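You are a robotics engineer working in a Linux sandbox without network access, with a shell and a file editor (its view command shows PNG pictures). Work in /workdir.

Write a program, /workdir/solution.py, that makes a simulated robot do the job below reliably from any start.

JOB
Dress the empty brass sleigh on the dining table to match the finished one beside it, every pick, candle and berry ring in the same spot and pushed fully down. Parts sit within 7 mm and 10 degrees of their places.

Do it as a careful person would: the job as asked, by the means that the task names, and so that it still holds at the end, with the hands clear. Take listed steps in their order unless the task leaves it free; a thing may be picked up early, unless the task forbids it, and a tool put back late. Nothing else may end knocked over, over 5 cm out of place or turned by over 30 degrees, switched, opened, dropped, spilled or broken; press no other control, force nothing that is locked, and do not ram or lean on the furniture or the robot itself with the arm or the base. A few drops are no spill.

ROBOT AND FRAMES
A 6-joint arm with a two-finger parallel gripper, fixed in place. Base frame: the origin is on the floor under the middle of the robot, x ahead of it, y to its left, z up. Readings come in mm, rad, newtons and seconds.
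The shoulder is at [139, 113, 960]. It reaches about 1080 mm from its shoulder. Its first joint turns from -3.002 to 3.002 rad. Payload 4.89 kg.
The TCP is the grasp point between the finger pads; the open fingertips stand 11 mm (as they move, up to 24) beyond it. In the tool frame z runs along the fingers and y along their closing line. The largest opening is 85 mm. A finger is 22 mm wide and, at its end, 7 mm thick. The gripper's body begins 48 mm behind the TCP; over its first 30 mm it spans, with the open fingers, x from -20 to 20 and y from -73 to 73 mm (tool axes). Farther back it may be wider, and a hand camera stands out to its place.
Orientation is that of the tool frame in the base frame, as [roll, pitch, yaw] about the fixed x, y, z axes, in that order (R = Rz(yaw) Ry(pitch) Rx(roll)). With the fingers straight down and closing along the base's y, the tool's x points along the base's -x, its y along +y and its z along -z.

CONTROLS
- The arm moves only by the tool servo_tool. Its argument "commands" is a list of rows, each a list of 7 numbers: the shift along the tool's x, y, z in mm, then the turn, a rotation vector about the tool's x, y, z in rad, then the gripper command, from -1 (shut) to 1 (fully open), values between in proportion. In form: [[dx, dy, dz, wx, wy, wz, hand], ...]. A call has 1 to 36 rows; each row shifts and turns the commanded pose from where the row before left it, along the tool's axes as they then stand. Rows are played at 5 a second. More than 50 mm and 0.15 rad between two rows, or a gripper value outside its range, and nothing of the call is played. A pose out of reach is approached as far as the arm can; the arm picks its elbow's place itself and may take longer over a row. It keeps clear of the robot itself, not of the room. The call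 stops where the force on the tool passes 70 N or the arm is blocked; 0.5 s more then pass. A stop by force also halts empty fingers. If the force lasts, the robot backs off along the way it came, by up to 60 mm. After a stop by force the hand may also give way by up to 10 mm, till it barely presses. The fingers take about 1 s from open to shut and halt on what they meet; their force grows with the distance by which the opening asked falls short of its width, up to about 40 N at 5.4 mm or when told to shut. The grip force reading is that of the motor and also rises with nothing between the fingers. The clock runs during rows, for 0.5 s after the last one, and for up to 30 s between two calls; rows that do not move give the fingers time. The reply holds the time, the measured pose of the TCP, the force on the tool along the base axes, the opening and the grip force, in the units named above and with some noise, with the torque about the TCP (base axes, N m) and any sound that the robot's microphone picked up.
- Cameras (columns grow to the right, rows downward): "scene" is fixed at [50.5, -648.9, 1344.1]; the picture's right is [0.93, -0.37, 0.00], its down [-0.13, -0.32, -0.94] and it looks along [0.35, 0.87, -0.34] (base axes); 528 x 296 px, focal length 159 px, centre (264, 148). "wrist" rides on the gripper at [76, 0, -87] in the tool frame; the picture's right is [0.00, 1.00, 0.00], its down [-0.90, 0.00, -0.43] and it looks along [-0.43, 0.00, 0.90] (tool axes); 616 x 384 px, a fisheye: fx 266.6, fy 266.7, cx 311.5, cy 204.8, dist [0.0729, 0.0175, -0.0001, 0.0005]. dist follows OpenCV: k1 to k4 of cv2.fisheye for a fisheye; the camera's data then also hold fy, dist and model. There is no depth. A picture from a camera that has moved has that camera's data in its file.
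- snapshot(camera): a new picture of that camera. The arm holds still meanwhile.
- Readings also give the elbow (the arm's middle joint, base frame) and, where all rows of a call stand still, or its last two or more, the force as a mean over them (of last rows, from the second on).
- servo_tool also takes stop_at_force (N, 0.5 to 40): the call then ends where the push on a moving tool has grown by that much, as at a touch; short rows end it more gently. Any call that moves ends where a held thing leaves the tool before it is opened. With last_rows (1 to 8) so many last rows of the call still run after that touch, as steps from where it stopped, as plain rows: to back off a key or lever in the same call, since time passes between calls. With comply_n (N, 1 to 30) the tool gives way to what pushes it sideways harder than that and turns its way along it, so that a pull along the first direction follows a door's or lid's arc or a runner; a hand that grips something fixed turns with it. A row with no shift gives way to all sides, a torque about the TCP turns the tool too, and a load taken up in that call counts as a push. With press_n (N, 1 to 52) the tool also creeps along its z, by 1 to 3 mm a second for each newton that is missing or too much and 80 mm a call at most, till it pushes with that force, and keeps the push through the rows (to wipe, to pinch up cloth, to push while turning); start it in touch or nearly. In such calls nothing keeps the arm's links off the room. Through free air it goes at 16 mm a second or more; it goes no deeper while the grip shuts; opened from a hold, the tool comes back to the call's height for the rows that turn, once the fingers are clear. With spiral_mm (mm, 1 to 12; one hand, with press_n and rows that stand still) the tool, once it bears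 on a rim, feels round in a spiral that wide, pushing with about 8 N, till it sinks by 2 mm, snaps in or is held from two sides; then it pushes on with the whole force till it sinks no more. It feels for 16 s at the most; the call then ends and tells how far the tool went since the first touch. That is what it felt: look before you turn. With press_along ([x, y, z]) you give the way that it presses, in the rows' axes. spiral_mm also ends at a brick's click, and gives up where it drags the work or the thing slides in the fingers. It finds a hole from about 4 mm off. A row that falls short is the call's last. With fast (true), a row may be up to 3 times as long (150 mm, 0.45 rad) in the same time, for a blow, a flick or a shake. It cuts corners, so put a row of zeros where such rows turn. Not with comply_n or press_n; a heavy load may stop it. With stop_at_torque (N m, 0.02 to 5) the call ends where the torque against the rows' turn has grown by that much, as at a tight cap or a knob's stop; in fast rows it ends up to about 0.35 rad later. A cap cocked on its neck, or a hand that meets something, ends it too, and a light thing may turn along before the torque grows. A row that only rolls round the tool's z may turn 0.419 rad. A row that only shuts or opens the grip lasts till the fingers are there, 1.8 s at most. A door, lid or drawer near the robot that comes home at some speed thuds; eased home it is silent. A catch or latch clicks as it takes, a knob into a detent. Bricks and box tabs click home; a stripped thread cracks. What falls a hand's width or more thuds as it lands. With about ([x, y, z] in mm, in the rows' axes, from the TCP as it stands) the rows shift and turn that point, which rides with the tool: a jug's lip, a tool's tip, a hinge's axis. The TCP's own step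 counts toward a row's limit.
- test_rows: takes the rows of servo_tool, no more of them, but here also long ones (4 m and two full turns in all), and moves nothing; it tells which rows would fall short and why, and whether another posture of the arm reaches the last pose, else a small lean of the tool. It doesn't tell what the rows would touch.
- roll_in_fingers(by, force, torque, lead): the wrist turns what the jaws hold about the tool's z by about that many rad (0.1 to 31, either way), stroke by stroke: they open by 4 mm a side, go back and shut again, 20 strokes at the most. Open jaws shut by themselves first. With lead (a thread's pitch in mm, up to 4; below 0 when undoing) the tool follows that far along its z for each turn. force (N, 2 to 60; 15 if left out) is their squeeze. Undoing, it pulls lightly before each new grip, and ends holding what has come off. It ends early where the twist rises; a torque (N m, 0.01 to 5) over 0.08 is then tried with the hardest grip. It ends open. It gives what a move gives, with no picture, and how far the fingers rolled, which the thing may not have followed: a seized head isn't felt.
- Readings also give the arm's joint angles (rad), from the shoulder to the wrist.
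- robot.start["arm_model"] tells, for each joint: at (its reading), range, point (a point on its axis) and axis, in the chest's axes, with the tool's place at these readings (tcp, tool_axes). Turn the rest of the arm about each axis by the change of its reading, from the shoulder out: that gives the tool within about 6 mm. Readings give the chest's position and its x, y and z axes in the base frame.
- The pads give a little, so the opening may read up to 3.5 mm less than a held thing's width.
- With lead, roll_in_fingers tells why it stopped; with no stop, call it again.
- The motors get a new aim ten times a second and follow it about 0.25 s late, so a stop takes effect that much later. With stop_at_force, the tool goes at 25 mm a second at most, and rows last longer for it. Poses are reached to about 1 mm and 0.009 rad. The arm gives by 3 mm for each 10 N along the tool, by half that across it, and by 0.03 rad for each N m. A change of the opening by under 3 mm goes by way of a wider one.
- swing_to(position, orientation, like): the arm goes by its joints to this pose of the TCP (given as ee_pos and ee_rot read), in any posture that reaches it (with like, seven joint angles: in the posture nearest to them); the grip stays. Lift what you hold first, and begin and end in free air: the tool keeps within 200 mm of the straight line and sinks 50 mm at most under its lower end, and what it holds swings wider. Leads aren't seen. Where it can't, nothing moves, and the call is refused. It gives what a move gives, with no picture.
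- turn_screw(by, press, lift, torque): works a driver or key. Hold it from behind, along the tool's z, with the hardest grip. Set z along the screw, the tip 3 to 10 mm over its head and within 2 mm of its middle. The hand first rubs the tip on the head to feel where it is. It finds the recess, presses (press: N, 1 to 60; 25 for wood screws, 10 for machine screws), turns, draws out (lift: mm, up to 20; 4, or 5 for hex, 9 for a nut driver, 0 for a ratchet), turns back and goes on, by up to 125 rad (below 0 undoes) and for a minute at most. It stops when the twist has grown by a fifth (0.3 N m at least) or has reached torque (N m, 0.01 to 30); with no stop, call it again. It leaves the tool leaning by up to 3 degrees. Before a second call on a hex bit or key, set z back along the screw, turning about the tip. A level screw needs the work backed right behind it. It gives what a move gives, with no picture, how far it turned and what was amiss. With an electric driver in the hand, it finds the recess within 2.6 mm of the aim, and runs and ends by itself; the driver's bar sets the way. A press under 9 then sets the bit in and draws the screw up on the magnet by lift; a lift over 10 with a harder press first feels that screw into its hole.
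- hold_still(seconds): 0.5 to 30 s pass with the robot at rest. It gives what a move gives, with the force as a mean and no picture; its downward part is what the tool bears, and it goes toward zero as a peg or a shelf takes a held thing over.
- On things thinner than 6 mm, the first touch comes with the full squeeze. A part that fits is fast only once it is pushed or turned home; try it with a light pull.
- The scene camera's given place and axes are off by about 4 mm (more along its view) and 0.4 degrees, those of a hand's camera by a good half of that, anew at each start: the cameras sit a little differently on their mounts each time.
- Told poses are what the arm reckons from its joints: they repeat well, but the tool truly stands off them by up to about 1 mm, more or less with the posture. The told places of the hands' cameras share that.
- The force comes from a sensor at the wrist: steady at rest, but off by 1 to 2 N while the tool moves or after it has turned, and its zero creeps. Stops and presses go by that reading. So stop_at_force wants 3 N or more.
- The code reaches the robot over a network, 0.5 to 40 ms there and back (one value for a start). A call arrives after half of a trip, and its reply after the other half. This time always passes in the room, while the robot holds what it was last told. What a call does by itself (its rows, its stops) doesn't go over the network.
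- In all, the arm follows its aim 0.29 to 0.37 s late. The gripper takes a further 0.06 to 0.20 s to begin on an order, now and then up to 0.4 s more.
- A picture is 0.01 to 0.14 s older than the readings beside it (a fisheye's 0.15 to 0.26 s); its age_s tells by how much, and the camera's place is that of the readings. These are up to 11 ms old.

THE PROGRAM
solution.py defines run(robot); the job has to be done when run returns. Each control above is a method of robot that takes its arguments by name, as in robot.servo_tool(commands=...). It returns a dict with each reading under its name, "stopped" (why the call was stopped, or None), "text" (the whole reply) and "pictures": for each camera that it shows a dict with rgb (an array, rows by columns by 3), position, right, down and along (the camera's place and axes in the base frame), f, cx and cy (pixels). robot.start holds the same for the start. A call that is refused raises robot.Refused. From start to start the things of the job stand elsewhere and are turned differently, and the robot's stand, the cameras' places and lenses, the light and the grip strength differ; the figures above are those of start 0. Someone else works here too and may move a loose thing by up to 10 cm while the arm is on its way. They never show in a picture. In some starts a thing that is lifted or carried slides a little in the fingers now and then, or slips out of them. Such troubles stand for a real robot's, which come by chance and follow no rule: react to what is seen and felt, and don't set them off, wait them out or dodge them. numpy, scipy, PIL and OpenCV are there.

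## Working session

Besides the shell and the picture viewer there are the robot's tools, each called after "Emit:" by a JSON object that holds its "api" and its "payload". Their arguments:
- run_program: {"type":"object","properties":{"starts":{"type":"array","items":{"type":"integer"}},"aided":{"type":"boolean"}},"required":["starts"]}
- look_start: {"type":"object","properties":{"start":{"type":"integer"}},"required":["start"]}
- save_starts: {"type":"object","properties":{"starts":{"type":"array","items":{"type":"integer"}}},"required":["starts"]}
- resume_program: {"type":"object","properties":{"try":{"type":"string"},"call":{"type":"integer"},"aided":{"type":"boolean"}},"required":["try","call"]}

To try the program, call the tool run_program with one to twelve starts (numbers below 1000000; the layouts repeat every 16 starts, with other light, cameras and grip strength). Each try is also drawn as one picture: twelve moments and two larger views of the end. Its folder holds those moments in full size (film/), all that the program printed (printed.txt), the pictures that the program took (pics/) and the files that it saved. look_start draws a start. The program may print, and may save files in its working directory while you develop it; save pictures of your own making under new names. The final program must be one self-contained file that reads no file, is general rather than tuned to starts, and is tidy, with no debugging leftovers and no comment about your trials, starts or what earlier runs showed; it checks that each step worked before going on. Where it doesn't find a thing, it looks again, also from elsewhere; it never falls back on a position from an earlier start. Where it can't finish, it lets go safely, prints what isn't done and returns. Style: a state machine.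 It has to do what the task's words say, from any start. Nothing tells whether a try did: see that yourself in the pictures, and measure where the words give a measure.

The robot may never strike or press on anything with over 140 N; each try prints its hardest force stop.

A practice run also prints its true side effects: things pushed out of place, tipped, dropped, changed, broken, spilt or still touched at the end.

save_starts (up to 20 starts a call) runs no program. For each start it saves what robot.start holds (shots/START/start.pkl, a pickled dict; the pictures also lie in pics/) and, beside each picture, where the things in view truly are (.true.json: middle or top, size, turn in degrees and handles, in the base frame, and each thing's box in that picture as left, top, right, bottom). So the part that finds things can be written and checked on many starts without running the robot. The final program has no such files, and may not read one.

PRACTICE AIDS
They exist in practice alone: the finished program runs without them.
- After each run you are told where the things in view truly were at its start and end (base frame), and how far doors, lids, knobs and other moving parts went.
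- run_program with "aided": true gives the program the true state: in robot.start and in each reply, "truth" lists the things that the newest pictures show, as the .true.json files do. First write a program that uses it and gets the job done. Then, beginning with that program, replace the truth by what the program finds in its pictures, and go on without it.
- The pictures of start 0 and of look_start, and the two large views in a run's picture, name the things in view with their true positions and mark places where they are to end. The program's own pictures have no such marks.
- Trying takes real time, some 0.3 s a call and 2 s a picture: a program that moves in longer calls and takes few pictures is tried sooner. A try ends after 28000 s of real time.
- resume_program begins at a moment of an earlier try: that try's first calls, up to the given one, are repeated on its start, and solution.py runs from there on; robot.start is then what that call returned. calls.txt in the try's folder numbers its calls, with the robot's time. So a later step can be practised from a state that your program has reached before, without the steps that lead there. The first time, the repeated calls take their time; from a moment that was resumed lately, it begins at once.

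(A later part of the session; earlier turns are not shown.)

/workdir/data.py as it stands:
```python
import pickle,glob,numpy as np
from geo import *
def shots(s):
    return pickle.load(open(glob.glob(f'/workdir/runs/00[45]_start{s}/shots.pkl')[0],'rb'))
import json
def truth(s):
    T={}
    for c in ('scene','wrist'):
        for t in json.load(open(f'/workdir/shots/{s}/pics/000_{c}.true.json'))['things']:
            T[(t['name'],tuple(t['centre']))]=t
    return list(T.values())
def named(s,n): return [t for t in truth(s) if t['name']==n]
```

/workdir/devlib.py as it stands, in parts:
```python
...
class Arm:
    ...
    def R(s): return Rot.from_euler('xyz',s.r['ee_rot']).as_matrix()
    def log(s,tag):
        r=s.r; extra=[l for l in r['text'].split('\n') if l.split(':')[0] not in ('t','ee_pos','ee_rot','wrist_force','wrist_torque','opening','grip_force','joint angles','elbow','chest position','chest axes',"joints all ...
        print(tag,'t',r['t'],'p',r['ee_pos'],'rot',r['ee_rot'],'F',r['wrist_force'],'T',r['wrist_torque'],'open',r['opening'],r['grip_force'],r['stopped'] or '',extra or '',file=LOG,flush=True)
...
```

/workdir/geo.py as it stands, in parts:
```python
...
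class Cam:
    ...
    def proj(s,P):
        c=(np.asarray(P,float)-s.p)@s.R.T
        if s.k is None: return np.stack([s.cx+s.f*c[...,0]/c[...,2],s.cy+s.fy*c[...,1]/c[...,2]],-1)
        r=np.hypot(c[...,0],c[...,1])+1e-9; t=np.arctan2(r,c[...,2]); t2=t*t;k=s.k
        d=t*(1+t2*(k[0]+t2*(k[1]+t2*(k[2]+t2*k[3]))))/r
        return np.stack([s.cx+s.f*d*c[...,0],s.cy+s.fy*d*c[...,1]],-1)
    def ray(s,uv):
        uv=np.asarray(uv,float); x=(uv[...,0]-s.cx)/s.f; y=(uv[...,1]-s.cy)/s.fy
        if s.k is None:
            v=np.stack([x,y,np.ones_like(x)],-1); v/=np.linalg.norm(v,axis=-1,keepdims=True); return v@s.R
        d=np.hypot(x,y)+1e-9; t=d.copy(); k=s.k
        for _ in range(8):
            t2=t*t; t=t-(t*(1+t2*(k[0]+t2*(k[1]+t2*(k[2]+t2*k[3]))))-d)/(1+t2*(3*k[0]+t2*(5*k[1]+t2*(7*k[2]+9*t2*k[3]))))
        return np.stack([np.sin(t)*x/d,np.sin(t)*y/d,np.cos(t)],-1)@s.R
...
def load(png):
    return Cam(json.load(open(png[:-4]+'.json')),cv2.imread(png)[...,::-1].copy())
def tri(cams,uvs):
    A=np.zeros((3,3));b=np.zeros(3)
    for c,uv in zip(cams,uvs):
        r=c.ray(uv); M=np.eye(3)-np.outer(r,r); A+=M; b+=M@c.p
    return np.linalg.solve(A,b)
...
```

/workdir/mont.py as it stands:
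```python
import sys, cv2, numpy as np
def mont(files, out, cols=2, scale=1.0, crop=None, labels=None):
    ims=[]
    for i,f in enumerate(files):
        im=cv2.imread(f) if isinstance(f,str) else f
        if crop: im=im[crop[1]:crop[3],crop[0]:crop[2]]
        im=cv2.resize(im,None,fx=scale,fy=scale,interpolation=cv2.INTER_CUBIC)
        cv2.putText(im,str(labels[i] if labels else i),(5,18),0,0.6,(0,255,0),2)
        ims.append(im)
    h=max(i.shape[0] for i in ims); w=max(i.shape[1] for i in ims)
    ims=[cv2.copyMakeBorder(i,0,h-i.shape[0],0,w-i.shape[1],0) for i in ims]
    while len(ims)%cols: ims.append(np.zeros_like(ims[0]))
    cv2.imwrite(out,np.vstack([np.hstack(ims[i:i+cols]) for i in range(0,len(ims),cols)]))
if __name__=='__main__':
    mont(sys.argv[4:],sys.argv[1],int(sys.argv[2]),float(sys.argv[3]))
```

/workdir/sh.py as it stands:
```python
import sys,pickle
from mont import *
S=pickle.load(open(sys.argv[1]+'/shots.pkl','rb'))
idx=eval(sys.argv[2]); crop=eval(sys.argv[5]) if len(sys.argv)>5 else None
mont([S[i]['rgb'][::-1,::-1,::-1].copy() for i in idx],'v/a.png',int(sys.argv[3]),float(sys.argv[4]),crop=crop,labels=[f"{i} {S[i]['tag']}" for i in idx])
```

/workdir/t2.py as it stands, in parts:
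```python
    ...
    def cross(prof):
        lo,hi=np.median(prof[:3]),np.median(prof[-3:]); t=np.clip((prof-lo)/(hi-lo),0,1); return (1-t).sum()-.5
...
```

View /workdir/v/a.png

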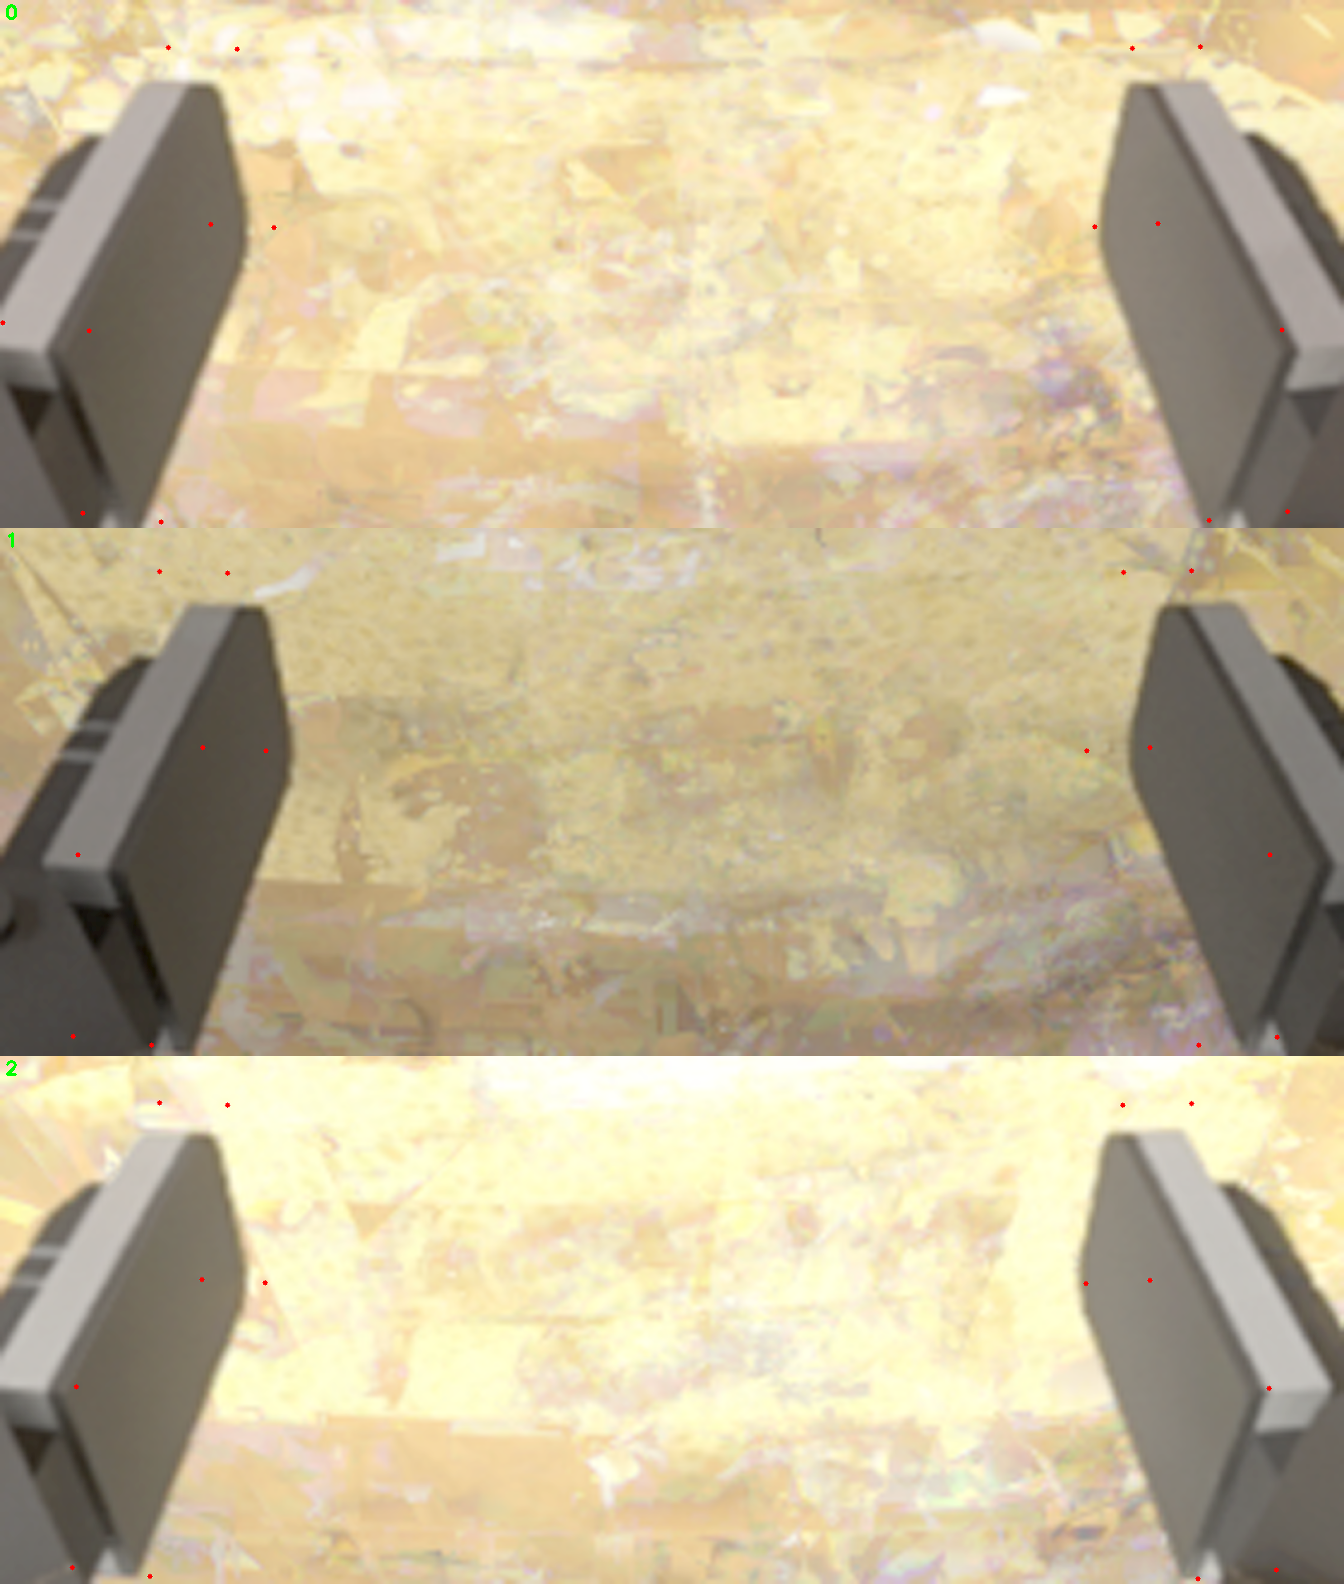

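```bash
cd /workdir; cat > t5.py <<'E'
from data import *
from scipy.optimize import least_squares
from scipy.ndimage import map_coordinates
import copy
np.set_printoptions(precision=2,suppress=True,linewidth=200)
for s in range(4):
    st=pickle.load(open(f'shots/{s}/start.pkl','rb')); c=Cam(st['pictures']['wrist']); R=Rot.from_euler('xyz',st['ee_rot']).as_matrix()
    print((c.p-st['ee_pos'])@R,np.round(c.R@R,4).tolist())
out=[]
for s in range(16):
    S=shots(s); g=np.percentile(np.array([d['rgb'][...,0] for d in S]).astype(np.float32),70,axis=0)
    c=Cam(S[0]); a=np.radians(25.5); c.R=np.array([[0,1,0],[-np.cos(a),0,-np.sin(a)],[-np.sin(a),0,np.cos(a)]]); P0=np.array([76,0,-87.])
    P=np.array([[-11,sg*42.5,z] for sg in(-1,1) for z in(-14,-10,-6,-2)]+[[9,sg*y,9] for sg in(-1,1) for y in(45,46,47,48)])
    N=np.array([[0,-sg,0] for sg in(-1,1) for z in range(4)]+[[0,0,1]]*8,float)
    c.p=P0; t=np.arange(-9,9,.1)
    UV=[]
    for p,n in zip(P,N):
        uv=c.proj(p+t[:,None]*n); pr=map_coordinates(g,uv.T[::-1],order=1); d=np.convolve(np.gradient(pr),np.hanning(15),'same'); UV.append(uv[np.argmax(d)])
    UV=np.array(UV); r=c.ray(UV); E=np.array([[0,0,1.]]*8+[[0,1.,0]]*8); M=np.cross(r,E); M/=np.linalg.norm(M,axis=1)[:,None]
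    q=least_squares(lambda x:((P-P0-x)*M).sum(1),np.zeros(3),loss='cauchy',f_scale=.3)
    print(s,c.R@q.x,q.fun); out.append(c.R@q.x)
print(np.mean(out,0),np.std(out,0))
E
python3 t5.py; python3 sh.py runs/006_start9 "[13,20,27,48]" 2 2.5 "(160,130,460,384)"
```

```text
[ 75.72  -0.3  -87.85] [[0.0, 1.0, 0.0008], [-0.9034, 0.0003, -0.4288], [-0.4288, -0.0007, 0.9034]]
[ 75.9    0.49 -87.5 ] [[0.0012, 1.0, 0.0004], [-0.9029, 0.0013, -0.4298], [-0.4298, 0.0002, 0.9029]]
[ 75.5   0.3 -87.4] [[0.0001, 1.0, 0.0018], [-0.9031, 0.0009, -0.4294], [-0.4294, -0.0015, 0.9031]]
[ 76.2    0.07 -87.9 ] [[0.0007, 1.0, -0.0003], [-0.9032, 0.0005, -0.4293], [-0.4293, 0.0005, 0.9032]]
0 [0.78 0.45 1.12] [-0.02  0.07 -0.02 -0.02 -0.04  0.04  0.04 -0.04 -0.04 -0.04 -0.04  0.02  0.02  0.08  0.08 -0.09]
1 [-2.08  1.92 -6.67] [-0.   -0.09 -0.    0.09  0.    0.    0.    0.    0.1   0.21  0.21 -5.27 -0.24 -0.24 -0.24  0.1 ]
2 [-1.23  1.67 -1.9 ] [-0.   -0.09 -0.    0.09 -0.02 -0.02 -0.02  0.07  0.08  0.14  0.08  0.08 -0.2  -0.2  -0.2   0.08]
3 [ 3.25  0.77 -3.29] [ 0.02 -0.07  0.02  0.02  0.02  0.02  0.02 -0.07 -0.31 -0.03 -0.03 -0.03  0.43  0.48 -4.79 -4.53]
4 [-2.01  1.57 -2.84] [ 0.02 -0.07  0.02  0.02  0.46 -0.08  0.01 -0.08  0.04  0.04  0.04  0.04 -0.23 -0.01 -0.12  0.1 ]
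5 [0.24 1.37 3.9 ] [-0.02 -0.02  0.07 -0.02  0.02  0.02  0.02 -0.07 -0.01 -0.01 -0.01 -0.06 -0.01 -0.01 -0.01  0.1 ]
6 [-0.83 -2.21 -1.06] [-0.12 -0.03  0.07  0.07 -0.14  0.04  0.04  0.04 -0.07 -0.2  -0.14  0.71  0.11 -0.01 -0.01  0.23]
7 [-0.59  0.9   0.93] [-0.   -0.   -0.   -0.    0.    0.    0.    0.    0.39  1.1  -0.06  0.11 -0.06 -0.   -0.06 -0.23]
8 [ 0.97  0.69 -0.25] [-0.11  0.06  0.06 -0.02 -0.11 -0.02  0.07  0.07  0.02 -0.09 -0.04 -0.04  0.08  0.02  0.02  0.02]
9 [-3.07  0.58 -0.97] [-0.07 -0.07  0.02  0.11  0.11 -0.06  0.03 -0.06  0.01  0.07  0.41 -5.16 -0.56  0.01 -0.04 -0.04]
10 [-1.42 -1.7   0.05] [-0.07 -0.07  0.02  0.12  0.07 -0.12 -0.02  0.07 -0.25 -0.01 -0.07 -0.8   0.11  0.11  0.11  0.05]
11 [ 1.79 -0.55 -4.53] [-0.07  0.02  0.02  0.02  0.09  0.   -0.09  0.    0.04  0.1   0.1   0.1  -0.14 -0.38 -5.37 -5.5 ]
12 [0.01 0.67 5.21] [-0.04  0.04 -0.04  0.04 -0.06 -0.06  0.02  0.11 -0.03 -0.03 -0.03  0.19 -0.03 -0.03  0.03 -0.03]
13 [ 1.95  0.58 -1.7 ] [-0.05  0.04 -0.05  0.04 -0.04  0.05  0.05 -0.04 -0.11 -0.11 -0.11 -0.16  0.18  0.29  0.29 -4.99]
14 [-0.66  3.21 -2.98] [-0.02  0.07 -0.02 -0.02  0.07 -0.02 -0.02 -0.02 -0.02  0.3   0.3   0.25 -0.13 -0.13 -0.13 -0.13]
15 [0.4  1.82 0.98] [-0.04 -0.04  0.13 -0.04  0.02  0.02  0.02 -0.07  0.08  0.13  0.35  0.29 -0.41 -0.41 -0.09 -0.14]
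[-0.16  0.73 -0.87] [1.62 1.3  2.9 ]
```

View /workdir/v/a.png

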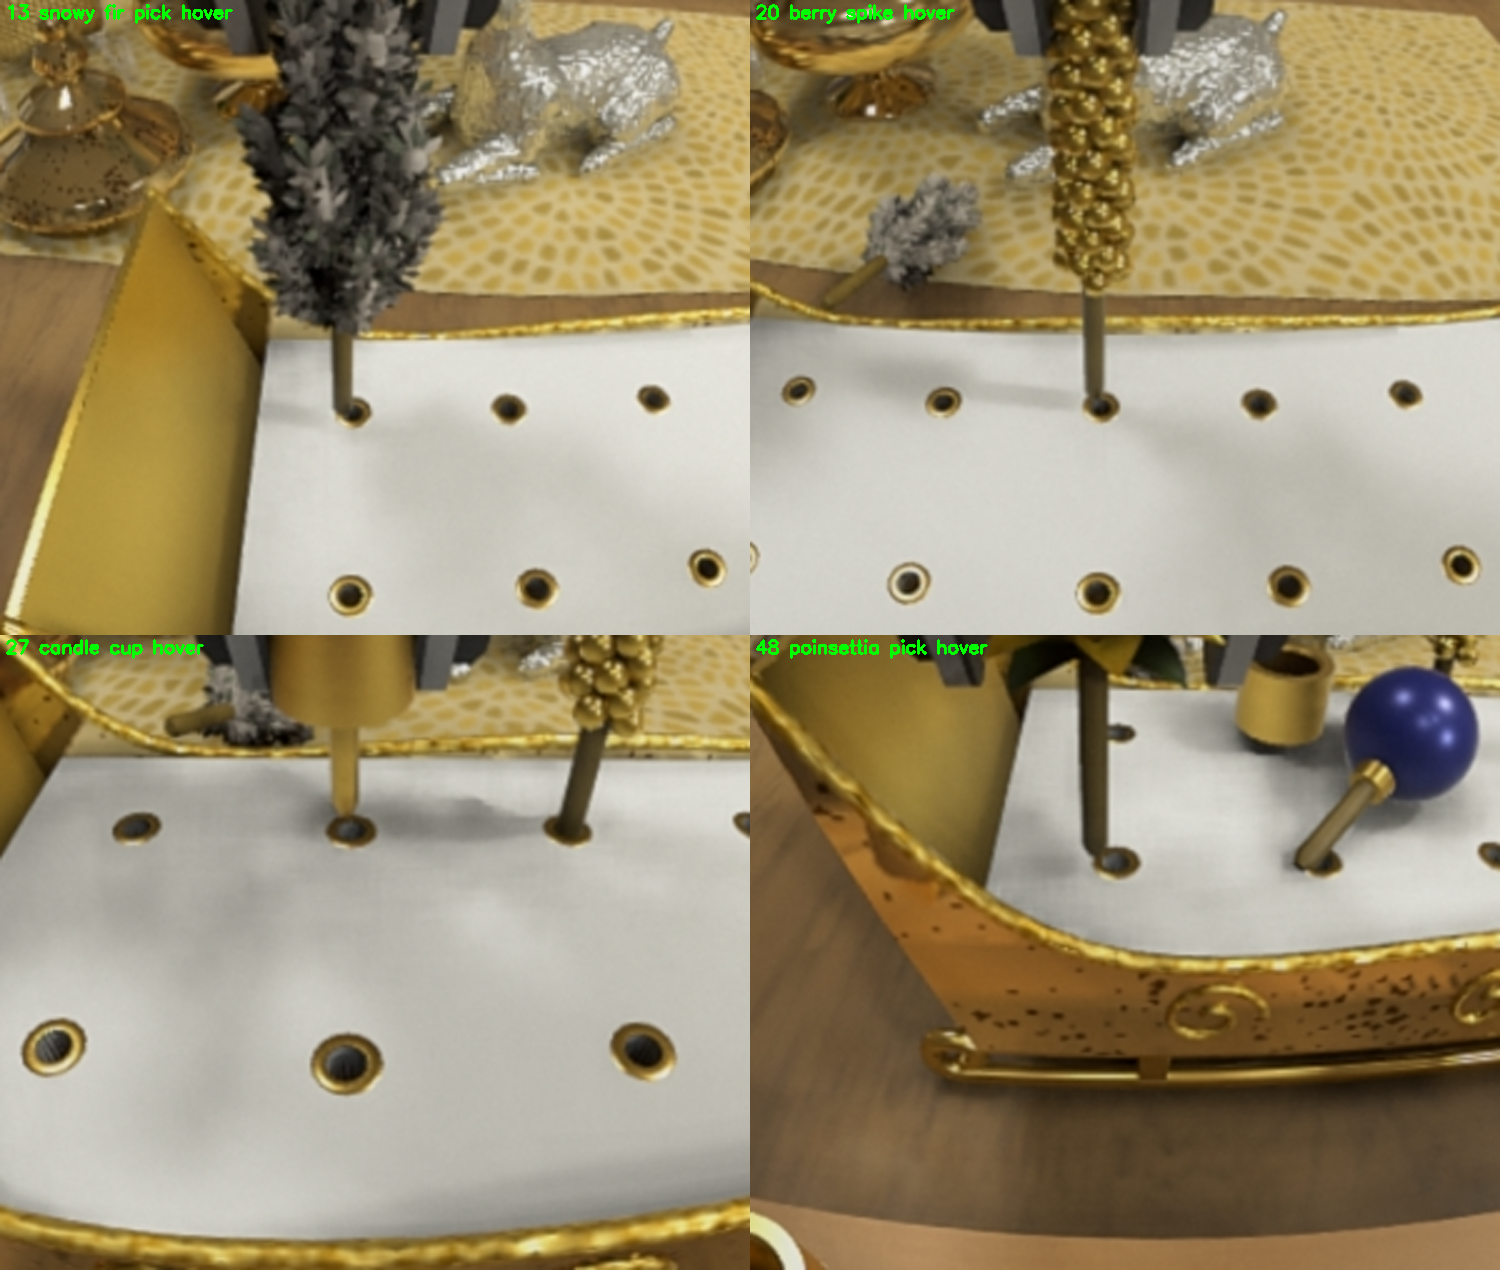

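```bash
cd /workdir; cat > t6.py <<'E'
from data import *; from mont import *
np.set_printoptions(precision=0,suppress=True,linewidth=200)
def studs(c):
    g=cv2.GaussianBlur(c.rgb[...,0].astype(np.float32),(0,0),1.2); bg=cv2.medianBlur(c.rgb[...,0].copy(),21).astype(np.float32)
    return np.clip(1-g/(bg+5),0,1)
ims=[]
for s in range(16):
    S=shots(s); st=pickle.load(open(f'shots/{s}/start.pkl','rb'))
    C=[Cam(d) for d in S]
    F=[];
    for i,c in enumerate(C):
        kp,de=cv2.SIFT_create(contrastThreshold=0.01).detectAndCompute(cv2.resize(c.rgb,None,fx=2,fy=2,interpolation=cv2.INTER_CUBIC),None); F.append((np.array([k.pt for k in kp])/2-.25,de))
    P=[]
    for i,j in ((0,9),(0,10),(9,10),(0,1),(1,6),(6,8),(1,8),(0,6)):
        a,b=C[i],C[j]; ra,rb=a.ray(F[i][0]),b.ray(F[j][0]); t=b.p-a.p; n=np.cross(ra,t); n/=np.linalg.norm(n,axis=1)[:,None]
        E=np.abs(n@rb.T); D=np.sqrt(np.maximum((F[i][1]**2).sum(1)[:,None]+(F[j][1]**2).sum(1)[None]-2*F[i][1]@F[j][1].T,0)); D[E>.004]=1e3
        k=D.argmin(1); o=np.sort(D,1); ok=(o[:,0]<200)&(o[:,0]<.6*o[:,1])
        for u in np.where(ok)[0]:
            p=tri([a,b],[F[i][0][u],F[j][0][k[u]]]); 
            if (p-a.p)@ra[u]>80: P.append(p)
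    P=np.array(P); po=np.array([t['centre'] for t in named(s,'poinsettia pick')]); po=po[po[:,1].argmax()]
    Q=P[(P[:,2]>700)&(P[:,2]<1150)&(P[:,0]<po[0]-45)&(P[:,0]>350)&(P[:,1]>-50)&(P[:,1]<400)]
    Q=Q[np.argsort(Q[:,2])]
    print(s,po[:2],len(Q),' '.join(str(q) for q in Q[np.linspace(0,len(Q)-1,min(len(Q),7)).astype(int)]) if len(Q) else '')
    if s%2==0: ims.append(cv2.resize(st['pictures']['scene']['rgb'][60:260,150:400,::-1].copy(),None,fx=1.6,fy=1.6))
mont(ims,'v/a.png',4,1)
E
python3 t6.py
```

```text
bash:  1940 Killed                     python3 t6.py
```

View /workdir/v/a.png

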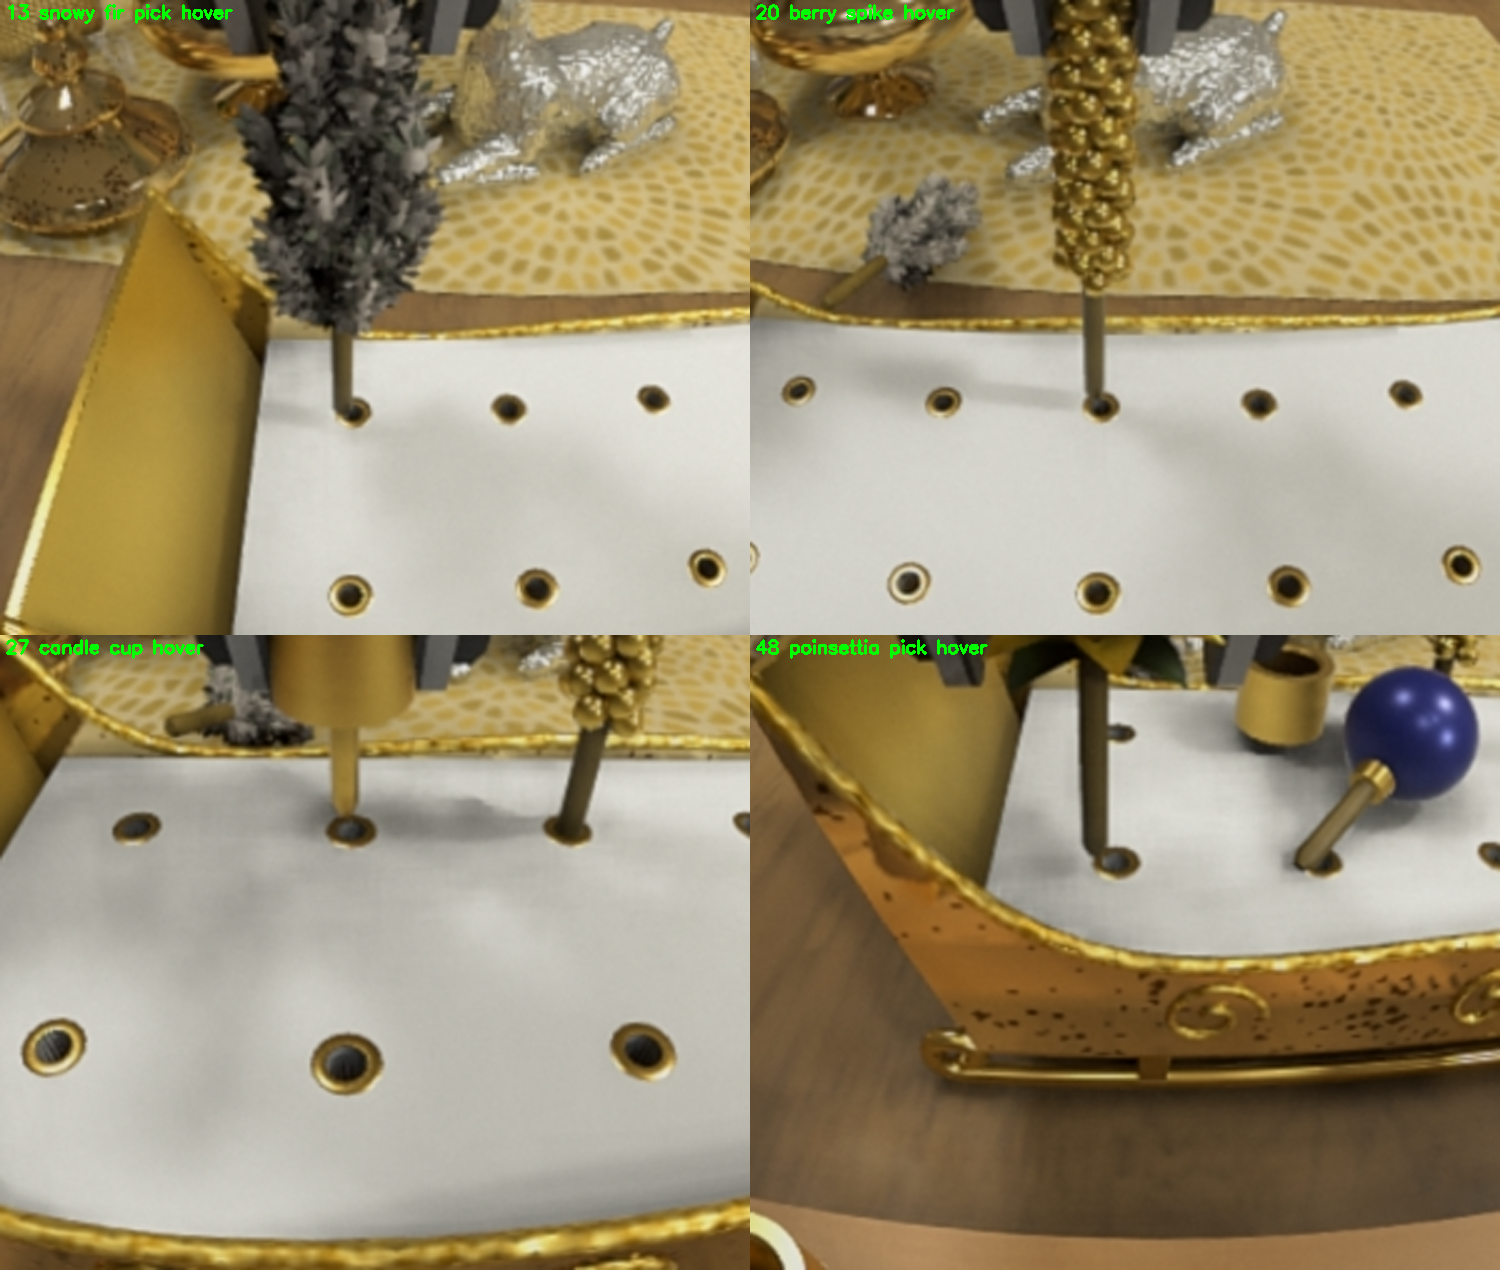

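```bash
cd /workdir; python3 - <<'E'
s=open('t6.py').read()
s=s.replace("interpolation=cv2.INTER_CUBIC),None)","interpolation=cv2.INTER_CUBIC),MASK)").replace("ims=[]\n","ims=[]\nMASK=np.zeros((768,1232),np.uint8); MASK[:480,600:]=1\n").replace("SIFT_create(contrastThreshold=0.01)","SIFT_create(2500,contrastThreshold=0.01)")
open('t6.py','w').write(s)
E
python3 t6.py
```

```text
0 [746.  76.] 37 [659. 167. 700.] [633. 170. 722.] [647. 171. 755.] [678. 177. 785.] [635. 170. 820.] [641. 172. 828.] [633. 171. 868.]
1 [650.  67.] 6 [528. 182. 805.] [525. 183. 815.] [526. 182. 817.] [521. 182. 842.] [520. 182. 848.] [517. 183. 858.]
2 [764. 161.] 33 [660. 276. 709.] [644. 225. 731.] [648. 274. 744.] [704. 291. 765.] [653. 284. 776.] [644. 276. 811.] [667. 285. 845.]
3 [731. 110.] 29 [604. 217. 709.] [607. 217. 735.] [606. 221. 752.] [601. 172. 770.] [598. 216. 813.] [589. 218. 829.] [623. 120. 885.]
4 [650. 117.] 20 [511. 221. 701.] [501. 221. 709.] [508. 221. 730.] [507. 219. 741.] [501. 225. 758.] [500. 208. 818.] [550.  -8. 921.]
5 [735. 191.] 16 [607. 271. 700.] [596. 273. 730.] [646. 292. 755.] [655. 260. 761.] [548. 351. 795.] [585. 272. 812.] [590. 272. 817.]
6 [675.  61.] 38 [563. 174. 715.] [559. 177. 747.] [608. 398. 763.] [579. 181. 785.] [541. 173. 811.] [576. 182. 819.] [568. 184. 855.]
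7 [752. 144.] 12 [605. 299. 715.] [597. 294. 722.] [600. 223. 743.] [654. 255. 753.] [646.  30. 760.] [653. 326. 762.] [619. 233. 824.]
8 [809. 150.] 13 [663. 270. 700.] [696. 299. 727.] [650. 270. 730.] [686. 279. 745.] [650. 270. 769.] [680. 279. 782.] [679. 279. 789.]
9 [653.  75.] 42 [561. 173. 704.] [587. 228. 717.] [549. 175. 757.] [552. 173. 782.] [574. 184. 815.] [532. 174. 853.] [527. 174. 866.]
10 [751.  75.] 7 [652.  19. 725.] [611. 169. 726.] [661. 159. 758.] [601. 168. 773.] [604. 170. 776.] [602. 171. 779.] [635. 208. 785.]
11 [705. 101.] 35 [611. 220. 704.] [657. 227. 724.] [653.  93. 741.] [601. 220. 780.] [595. 215. 814.] [623. 231. 847.] [589. 221. 873.]
12 [692. 129.] 38 [610. 221. 701.] [606. 222. 741.] [593. 223. 771.] [586. 224. 810.] [579. 219. 828.] [586. 222. 832.] [613. 231. 857.]
13 [668. 147.] 48 [602. 124. 701.] [549. 273. 724.] [550. 273. 737.] [547. 267. 773.] [545. 271. 789.] [533. 272. 820.] [567. 280. 857.]
14 [646.  54.] 61 [553. 171. 702.] [554.  42. 738.] [545. 172. 768.] [541. 176. 786.] [527. 173. 815.] [535. 170. 834.] [530. 170. 885.]
15 [707.  94.] 19 [562. 219. 706.] [554. 220. 734.] [550. 221. 735.] [543. 223. 744.] [582. 241. 758.] [605. 203. 765.] [641.  10. 818.]
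```

```bash
mkdir -p /workdir/src; cd /workdir; cat > src/a_head.py <<'E'
"""Dress the empty brass sleigh so that it matches the finished one beside it.

Lengths are in mm and in the base frame, angles in degrees, forces in newtons.
"""
from dataclasses import dataclass
from itertools import product

import cv2
import numpy as np
from scipy.optimize import least_squares, linear_sum_assignment
from scipy.spatial.transform import Rotation

UP = np.array([0.0, 0.0, 1.0])

# Heights of the table, the racks and the sleigh's foam.
TABLE = 760.0
RACK_FLOOR = 765.3
FOAM = 824.0
HOLE_MOUTH = 821.5
HOLE_FLOOR = 798.0

# The holes in the sleigh's own frame: x across it, y toward its tall back.
HOLES = np.array(list(product((-28.0, 28.0), np.arange(-120.0, 121.0, 48.0))))
EYELET_RADIUS = 5.5
STEM_RADIUS = 3.0


E
cat > src/b_geo.py <<'E'
# ---------------------------------------------------------------- geometry

def turn(yaw):
    """Rotation about the vertical."""
    return Rotation.from_euler("z", yaw, degrees=True).as_matrix()


def attitude(yaw, tilt):
    """Tool rotation with level pads whose fingers lean by tilt toward yaw."""
    lean = Rotation.from_euler("y", -tilt, degrees=True).as_matrix()
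    return turn(yaw) @ lean @ np.diag([-1.0, 1.0, -1.0])


def bearing(vector):
    return np.degrees(np.arctan2(vector[1], vector[0]))


def at(point, z):
    return np.array([point[0], point[1], z], float)


def apart(a, b):
    """Level distance."""
    return np.linalg.norm(np.asarray(a)[..., :2] - np.asarray(b)[..., :2], axis=-1)


def in_reach(position, rotation, spare=12.0):
    """Whether the upper arm and forearm can span to this tool pose."""
    wrist = position - 242 * rotation[:, 2] - [60, 0, 960]
    swing = np.radians(bearing(wrist)) - np.arcsin(min(1, 134 / np.hypot(*wrist[:2])))
    side = np.array([-np.sin(swing), np.cos(swing), 0])
    link = np.cross(rotation[:, 2], side)
    span = wrist - 100 * link / np.linalg.norm(link) - 134 * side
    return np.linalg.norm(span) < 817 - spare


class View:
    """A picture of the wrist camera and the means to measure in it."""

    MOUNT = np.array([75.85, 0.0, -87.6])
    AXES = np.array([[0, 1, 0], [-0.9032, 0, -0.4293], [-0.4293, 0, 0.9032]])

    def __init__(self, picture, shift=np.zeros(3)):
        self.rgb = picture["rgb"]
        self.axes = Rotation.from_matrix(
            [picture["right"], picture["down"], picture["along"]]).as_matrix()
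        self.rotation = self.axes.T @ self.AXES
        self.tcp = picture["position"] - self.rotation @ self.MOUNT
        self.origin = picture["position"] + self.rotation @ shift
        self.focal = np.array([picture["f"], picture["fy"]])
        self.centre = np.array([picture["cx"], picture["cy"]])
        self.dist = picture["dist"]

    def project(self, points):
        local = (points - self.origin) @ self.axes.T
        radius = np.hypot(local[..., 0], local[..., 1]) + 1e-9
        angle = np.arctan2(radius, local[..., 2])
        bent = angle * np.polyval([*self.dist[::-1], 1], angle ** 2)
        return self.centre + self.focal * local[..., :2] * (bent / radius)[..., None]

    def sample(self, points, image=None):
        """The image at a two-dimensional array of points in space."""
        pixels = self.project(points).astype(np.float32)
        image = self.rgb if image is None else image
        return cv2.remap(image.astype(np.float32), pixels, None, cv2.INTER_LINEAR)

    def slide(self, point, z):
        """Where the line of sight through a point passes a height."""
        sight = point - self.origin
        return self.origin + sight * (z - self.origin[2]) / sight[2]


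def patch(centre, half, step, yaw=0.0):
    """A level grid of points; its rows advance along yaw, its columns to the left."""
    ahead, left = (np.arange(-round(h / step), round(h / step) + 1) * step for h in half)
    axes = turn(yaw)
    return centre + ahead[:, None, None] * axes[:, 0] + left[None, :, None] * axes[:, 1]


def peak(score):
    return np.unravel_index(np.argmax(score), score.shape)


def camera_shift(views):
    """How far the camera sits off its told place, from the open fingers' outline."""
    steady = np.percentile([v.rgb[..., 0] for v in views], 70, axis=0)
    view = views[0]
    flanks = [([-11, s * 42.5, z], [0, -s, 0], [0, 0, 1])
              for s in (-1, 1) for z in (-14, -10, -6, -2)]
    ends = [([9, s * y, 9.3], [0, 0, 1], [0, 1, 0]) for s in (-1, 1) for y in (45, 46, 47, 48)]
    edge, outward, along = np.transpose(np.array(flanks + ends, float), (1, 0, 2))
    shift = np.zeros(3)
    for reach in (9, 2):
        steps = np.arange(-reach, reach, 0.1)
        probes = (edge - shift)[:, None] + steps[:, None] * outward[:, None]
        rise = np.gradient(view.sample(view.tcp + probes @ view.rotation.T, steady), axis=1)
        seen = probes[np.arange(len(edge)), cv2.blur(rise, (9, 1)).argmax(axis=1)]
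        normals = np.cross(seen - View.MOUNT, along)
        normals /= np.linalg.norm(normals, axis=1, keepdims=True)
        shift = least_squares(lambda s: ((edge - s - seen) * normals).sum(axis=1), shift,
                              loss="cauchy", f_scale=0.3).x
    return shift


E
cat > src/c_hand.py <<'E'
# ---------------------------------------------------------------- the arm

class Hand:
    """The gripper and its camera, moved along straight lines in the base frame."""

    def __init__(self, robot):
        self.robot = robot
        self.reply = robot.start
        self.command = 1.0
        self.shift = np.zeros(3)

    @property
    def position(self):
        return np.array(self.reply["ee_pos"], float)

    @property
    def rotation(self):
        return Rotation.from_euler("xyz", self.reply["ee_rot"]).as_matrix()

    @property
    def opening(self):
        return self.reply["opening"]

    @property
    def force(self):
        return np.array(self.reply.get("mean force") or self.reply["wrist_force"], float)

    def play(self, steps, **options):
        """Run steps of shift and turn; True unless something stopped them."""
        rows = [[*map(float, step), self.command] for step in steps]
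        for first in range(0, len(rows), 36):
            self.reply = self.robot.servo_tool(commands=rows[first:first + 36], **options)
            if self.reply["stopped"]:
                return False
        return True

    def move(self, position, rotation=None, pace=35.0, rest=0, **options):
        """Go to a pose at so many mm a row, then rest for some rows."""
        now, way = self.rotation, position - self.position
        swing = np.zeros(3) if rotation is None else Rotation.from_matrix(now.T @ rotation).as_rotvec()
        count = int(max(np.linalg.norm(way) / pace, np.linalg.norm(swing) / 0.12)) + 1
        steps = []
        for _ in range(count):
            steps.append([*(now.T @ way / count), *(swing / count)])
            now = now @ Rotation.from_rotvec(swing / count).as_matrix()
        return self.play(steps + [[0] * 6] * rest, **options)

    def grip(self, width):
        self.command = float(np.clip(width / 42.5 - 1, -1, 1))
        self.play([[0] * 6] * 3)

    def look(self):
        return View(self.robot.snapshot(camera="wrist")["pictures"]["wrist"], self.shift)


E
cat > src/d_foam.py <<'E'
# ---------------------------------------------------------------- seeing against the foam

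def marks_on_foam(view, points, step):
    """+1 where something small and dark covers the foam, -1 on bare foam, 0 off it."""
    colour = view.sample(points)
    size = int(16 / step) | 1
    disc = cv2.getStructuringElement(cv2.MORPH_ELLIPSE, (size, size))
    ground = cv2.morphologyEx(cv2.GaussianBlur(colour, (0, 0), 1 / step), cv2.MORPH_CLOSE, disc) + 1
    white = np.percentile(view.rgb[..., 2], 99)
    foam = (ground[..., 2] > 0.35 * white) & (ground[..., 2] > 0.68 * ground[..., 0])
    return np.clip((0.68 - colour[..., 2] / ground[..., 2]) / 0.15, -1, 1) * foam


def match(marks, depth, band):
    """Score, up to 1, of a shape given as the depth of each point inside its outline."""
    kernel = (np.clip(2 * depth, -1, 1) * (abs(depth) < band)).astype(np.float32)
    return cv2.filter2D(marks, -1, kernel / abs(kernel).sum(), borderType=cv2.BORDER_CONSTANT)


def eyelet_scores(marks, step):
    radius = apart(patch(np.zeros(3), (9, 9), step), np.zeros(3))
    return match(marks, EYELET_RADIUS - radius, 3)


def find_eyelet(view, expected, within=8.0):
    """The middle of the eyelet near a place, or None."""
    step = 0.25
    points = patch(at(expected, FOAM), (within + 12, within + 12), step)
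    score = eyelet_scores(marks_on_foam(view, points, step), step)
    score[apart(points, expected) > within] = -1
    return points[peak(score)] if score.max() > 0.4 else None


def find_tip(view, expected, eyelet, within=12.0):
    """The point of a stem held over the foam at a known height, or None."""
    step = 0.25
    shadow = view.slide(expected, FOAM)
    sight = shadow - view.origin
    slope = -sight[2] / apart(shadow, view.origin)
    points = patch(shadow, (within + 14, within + 12), step, bearing(sight))
    marks = marks_on_foam(view, points, step)
    marks[apart(points, eyelet) < EYELET_RADIUS + 1] = 0
    cell = patch(np.zeros(3), (10, 7), step)
    scale = (view.origin[2] - FOAM) / (view.origin[2] - expected[2])
    depth = np.max([scale * min(STEM_RADIUS, 0.8 + 0.55 * h) - apart(cell, [scale * h / slope, 0])
                    for h in np.arange(0, 30, 0.5)], axis=0)
    score = match(marks, depth, 3)
    score[apart(points, shadow) > within] = -1
    return view.slide(points[peak(score)], expected[2]) if score.max() > 0.4 else None


@dataclass
class Frame:
    """The place and turn of a sleigh or a rack."""
    origin: np.ndarray
    yaw: float

    def place(self, local, z):
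        local = np.asarray(local, float)
        level = self.origin[:2] + local @ turn(self.yaw)[:2, :2].T
        return np.concatenate([level, np.broadcast_to(z, local.shape[:-1])[..., None]], axis=-1)


def fit_layout(scores, points, step, layout, yaws):
    """The frame that puts a layout's spots on the best scores of their maps."""
    best = (-np.inf, None)
    for yaw in yaws:
        total = 0
        for score, (x, y) in zip(scores, layout @ turn(yaw)[:2, :2].T / step):
            total = total + cv2.warpAffine(score, np.float32([[1, 0, -y], [0, 1, -x]]), score.shape[::-1])
        if total.max() / len(layout) > best[0]:
            best = (total.max() / len(layout), Frame(points[peak(total)], yaw))
    return best


def find_sleigh(view, centre, half, holes, yaws):
    """The sleigh whose open holes show in a view, or None."""
    points = patch(at(centre, FOAM), half, 1.0)
    score = cv2.dilate(eyelet_scores(marks_on_foam(view, points, 1.0), 1.0), np.ones((3, 3)))
    quality, frame = fit_layout([score] * len(holes), points, 1.0, holes, yaws)
    pairs = [(hole, find_eyelet(view, frame.place(hole, FOAM), 4)) for hole in holes]
    pairs = [pair for pair in pairs if pair[1] is not None]
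    if quality < 0.4 or len(pairs) < max(3, 0.7 * len(holes)):
        return None
    local, seen = map(np.array, zip(*pairs))
    fit = least_squares(lambda q: (Frame(q[:2], q[2]).place(local, FOAM) - seen).ravel(),
                        [*frame.origin[:2], frame.yaw], loss="soft_l1").x
    return Frame(at(fit, FOAM), fit[2])


E
cat > lib.py <<'E'
import glob,pickle,json,os
for f in sorted(glob.glob('/workdir/src/*.py')): exec(compile(open(f).read(),f,'exec'))
from data import shots,truth,named
from mont import mont
np.set_printoptions(precision=2,suppress=True,linewidth=200)
E
cat > t7.py <<'E'
from lib import *
import time
for s in range(16):
    S=shots(s); sh=camera_shift([View(d) for d in S]); t=named(s,'brass sleigh')[0]; o=[]
    for i in (1,6,7):
        t0=time.time(); f=find_sleigh(View(S[i],sh),[850,-270],(260,330),HOLES,np.arange(-25,25.1,1))
        o.append(None if f is None else np.r_[f.origin[:2]-t['centre'][:2],f.yaw-(t['yaw']%180-90)])
    print(s,sh,*o,round(time.time()-t0,2))
E
python3 t7.py
```

```text
0 [-0.81  0.75  1.54] [-3.23  1.54  0.75] [-2.    1.56  0.47] [0.17 1.4  0.54] 1.86
1 [ 1.23 -2.05 -6.31] [-1.76  3.28 -0.28] [-1.92  4.07 -0.38] [-0.38  3.89 -0.18] 1.4
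2 [-0.65 -1.21 -1.75] [-3.98 -0.4   0.27] [-0.69  2.12 -0.05] [1.25 2.13 0.13] 1.28
3 [ 0.69  3.26 -3.07] [-2.06  2.83  0.68] [-2.25  3.8   0.52] [-0.12  3.11  0.6 ] 1.07
4 [-0.32 -2.05 -2.23] [-0.59  1.93 -0.29] [-0.64  1.84 -0.25] [ 0.33  1.56 -0.08] 1.2
5 [-2.83  0.24  3.46] [-2.85  1.04  0.33] [-1.83  2.21  0.24] [0.   1.95 0.34] 1.32
6 [ 2.58 -0.82  0.79] [-1.91  0.69  0.53] [-2.1   1.78  0.32] [0.02 2.41 0.27] 1.37
7 [-1.14 -0.61  1.08] [-0.65  3.56  0.47] [-0.93  3.38  0.35] [0.44 2.87 0.58] 1.24
8 [-0.39  1.04  0.16] [0.38 1.96 0.05] [0.9  2.62 0.02] [1.   1.77 0.06] 1.42
9 [-0.17 -3.11 -0.26] [-1.77  3.33  0.02] [-1.1   3.64 -0.11] [-0.29  2.89  0.05] 1.45
10 [ 1.62 -1.38  1.53] [-2.94  0.8   0.45] [-2.62  1.13  0.41] [-1.12  1.71  0.32] 1.3
11 [ 2.32  1.78 -2.75] [0.11 0.99 0.13] [-0.33  1.64  0.13] [1.31 1.85 0.24] 1.21
12 [-2.8  -0.01  5.14] [0.63 2.98 0.4 ] [0.92 3.08 0.39] [1.04 2.89 0.44] 1.09
13 [ 0.18  1.96 -0.92] [-2.28 -2.03  0.97] [-2.43 -0.88  0.76] [-0.73 -1.86  0.81] 1.16
14 [-1.66 -0.66 -3.15] [-3.17  3.68 -0.14] [-2.94  3.98 -0.41] [-0.92  3.53 -0.21] 0.85
15 [-2.02  0.36  0.65] [-0.85  2.58 -0.68] [-1.74  3.04 -0.82] [-0.31  3.08 -0.56] 0.85
```

```bash
cd /workdir; sed -i 's/^FOAM = 824.0/FOAM = 822.3/' src/a_head.py; cat > dev.py <<'E'


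# ======== development overlay
import pickle, sys, builtins
LOG = open('log.txt', 'w')
def note(*a): builtins.print(*[np.round(x, 2).tolist() if isinstance(x, np.ndarray) else round(x, 2) if isinstance(x, float) else x for x in a], file=LOG, flush=True)
print = note
class Logged:
    SKIP = ('t','ee_pos','ee_rot','wrist_force','wrist_torque','opening','grip_force','joint angles','elbow','chest position','chest axes',"joints allow a turn about the tool's z of")
    def __init__(s, robot):
        s.robot = robot; s.start = robot.start; s.Refused = robot.Refused; s.shots = []; s.n = 0; s.truth = robot.start.get('truth'); s.last = robot.start
    def who(s):
        f = sys._getframe(2); names = []
        while f and f.f_code.co_name != 'run':
            if f.f_code.co_name not in ('play', 'move', 'look', '<listcomp>', 'call'): names.append(f.f_code.co_name)
            f = f.f_back
        return '<'.join(names[:2])
    def __getattr__(s, name):
        def call(**k):
            r = getattr(s.robot, name)(**k); s.n += 1
            if name == 'test_rows': note('  #', s.n, r['text']); return r
            extra = [l for l in r['text'].split('\n') if l.split(':')[0] not in s.SKIP]
            note('  #', s.n, s.who(), 't', r['t'], r['ee_pos'], r['ee_rot'], 'F', r['wrist_force'], 'T', r['wrist_torque'], 'w', r['opening'], r['grip_force'], r['stopped'] or '', extra or ''); s.last = r
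            return r
        return call
    def snapshot(s, camera):
        r = s.robot.snapshot(camera=camera); s.n += 1; d = dict(r['pictures'][camera]); s.truth = r.get('truth')
        d.update(tag=s.who(), truth=s.truth, opening=s.last['opening'], call=s.n); note('  pic', len(s.shots), d['tag']); s.shots.append(d)
        return r
    def things(s, name): return [t for t in s.truth if t['name'] == name]
    def save(s): pickle.dump(s.shots, open('shots.pkl', 'wb'))
E
cat > mk.sh <<'E'
#!/bin/bash
cat src/*.py "$@" > solution.py; python3 -c "import ast;ast.parse(open('solution.py').read())"
E
cat > x1.py <<'E'
def pickup(h,tip,gh,R,w):
    h.move(at(h.position,1000)); h.grip(w); h.move(at(tip,1000),R); h.move(tip+(gh+40)*UP,R); h.move(tip+gh*UP,R,rest=2,stop_at_force=8); v=h.look(); h.grip(0)
    off=tip-h.position; h.move(h.position+40*UP,pace=15); h.move(at(tip,1030)); return off
def run(robot):
    r=Logged(robot); h=Hand(r); V=[]; T={}
    h.move(at(h.position,1150))
    for y in (-50,-300,-550,-300):
        h.move(np.array([640,y,1080.]),attitude(0,15),rest=2); V.append(h.look())
        for t in r.truth:
            if not any(np.linalg.norm(np.array(t['centre'])-q['centre'])<5 for q in T.setdefault(t['name'],[])): T[t['name']].append(t)
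    h.shift=camera_shift(V); f=find_sleigh(h.look(),[850,-270],(260,330),HOLES,np.arange(-25,25.1,1)); note(h.shift,f)
    R=attitude(f.yaw,30); tipof=lambda t:np.array([*t['centre'][:2],t['foot_top_z'][0]])
    hole=f.place(HOLES[10],FOAM); off=pickup(h,tipof(T['candle cup'][0]),54,R,45)
    h.move(at(hole-off,1000),R); h.move(hole+8*UP-off,R,rest=2)
    for k in range(3):
        v=h.look(); e=find_eyelet(v,hole); t=find_tip(v,v.tcp+off,e); note('eyelet',e,'tip',t,'exp',v.tcp+off); d=at(e-t,0); hole=e; off=t-v.tcp
        if np.linalg.norm(d)<.5: break
        h.move(h.position+d,rest=2)
    h.move(h.position-40*UP,pace=4,rest=2,stop_at_force=6); note('tip z',(h.position+off)[2]); h.move(h.position-3*UP,rest=3)
    h.move(h.position+8*UP,pace=2,rest=3); h.move(h.position-12*UP,pace=4,rest=2,stop_at_force=6)
    h.grip(45); h.move(h.position+40*UP,rest=2); h.look(); note(r.things('candle cup'))
    cup=tipof(min(r.things('candle cup'),key=lambda t:apart(t['centre'],hole)))
    off=pickup(h,tipof(min(T['short taper'],key=lambda t:t['centre'][0])),85,attitude(30,30),40); off=np.array([0,0,off[2]])
    h.move(at(cup,1030),R); h.move(at(cup,847+10)-off,R,rest=2); h.look(); note(r.things('short taper'))
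    tp=min(r.things('short taper'),key=lambda t:apart(t['centre'],hole)); base=h.position+at(cup-tp['centre'],0)
    for d in ([4,0],[3,0],[2,0],[0,4],[0,3],[0,2],[-3,0],[-2,0],[1,0],[0,0]):
        h.move(base+at(d,0),rest=1); h.move(base+at(d,-18),pace=3,rest=3,stop_at_force=4); note('offset',d,'z',(h.position+off)[2],h.force); h.move(at(h.position,base[2]))
    h.move(base-45*UP,pace=3,rest=3,stop_at_force=6); note('taper z',(h.position+off)[2]); h.look()
    h.grip(40); h.move(h.position+50*UP,rest=2); h.look(); note(r.things('candle cup'),r.things('short taper'))
    tp=min(r.things('short taper'),key=lambda t:apart(t['centre'],hole)); top=np.array([*tp['centre'][:2],tp['foot_top_z'][1]])
    ring=tipof(T['berry ring'][0]); h.move(at(h.position,1030)); off=pickup(h,ring,26,R,52)
    h.move(at(top,1030),R); base=top+8*UP-off; h.move(base,R,rest=2); h.look(); note(r.things('berry ring'),base+off)
    for d in ([8,0],[6,0],[4,0],[0,6],[0,4],[-4,0],[2,0],[0,0]):
        h.move(base+at(d,0),rest=1); h.move(base+at(d,-28),pace=3,rest=3,stop_at_force=3); note('offset',d,'z',(h.position+off)[2],h.force); h.look(); h.move(at(h.position,base[2]))
    h.move(base-110*UP,pace=3,rest=3,stop_at_force=4); note('ring z',(h.position+off)[2]); h.look()
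    h.grip(52); h.look(); h.move(h.position+110*UP,rest=2); h.look(); note(r.things('berry ring'),r.things('short taper'),r.things('candle cup')); r.save()
E
./mk.sh dev.py x1.py
```

```text
(no output)
```

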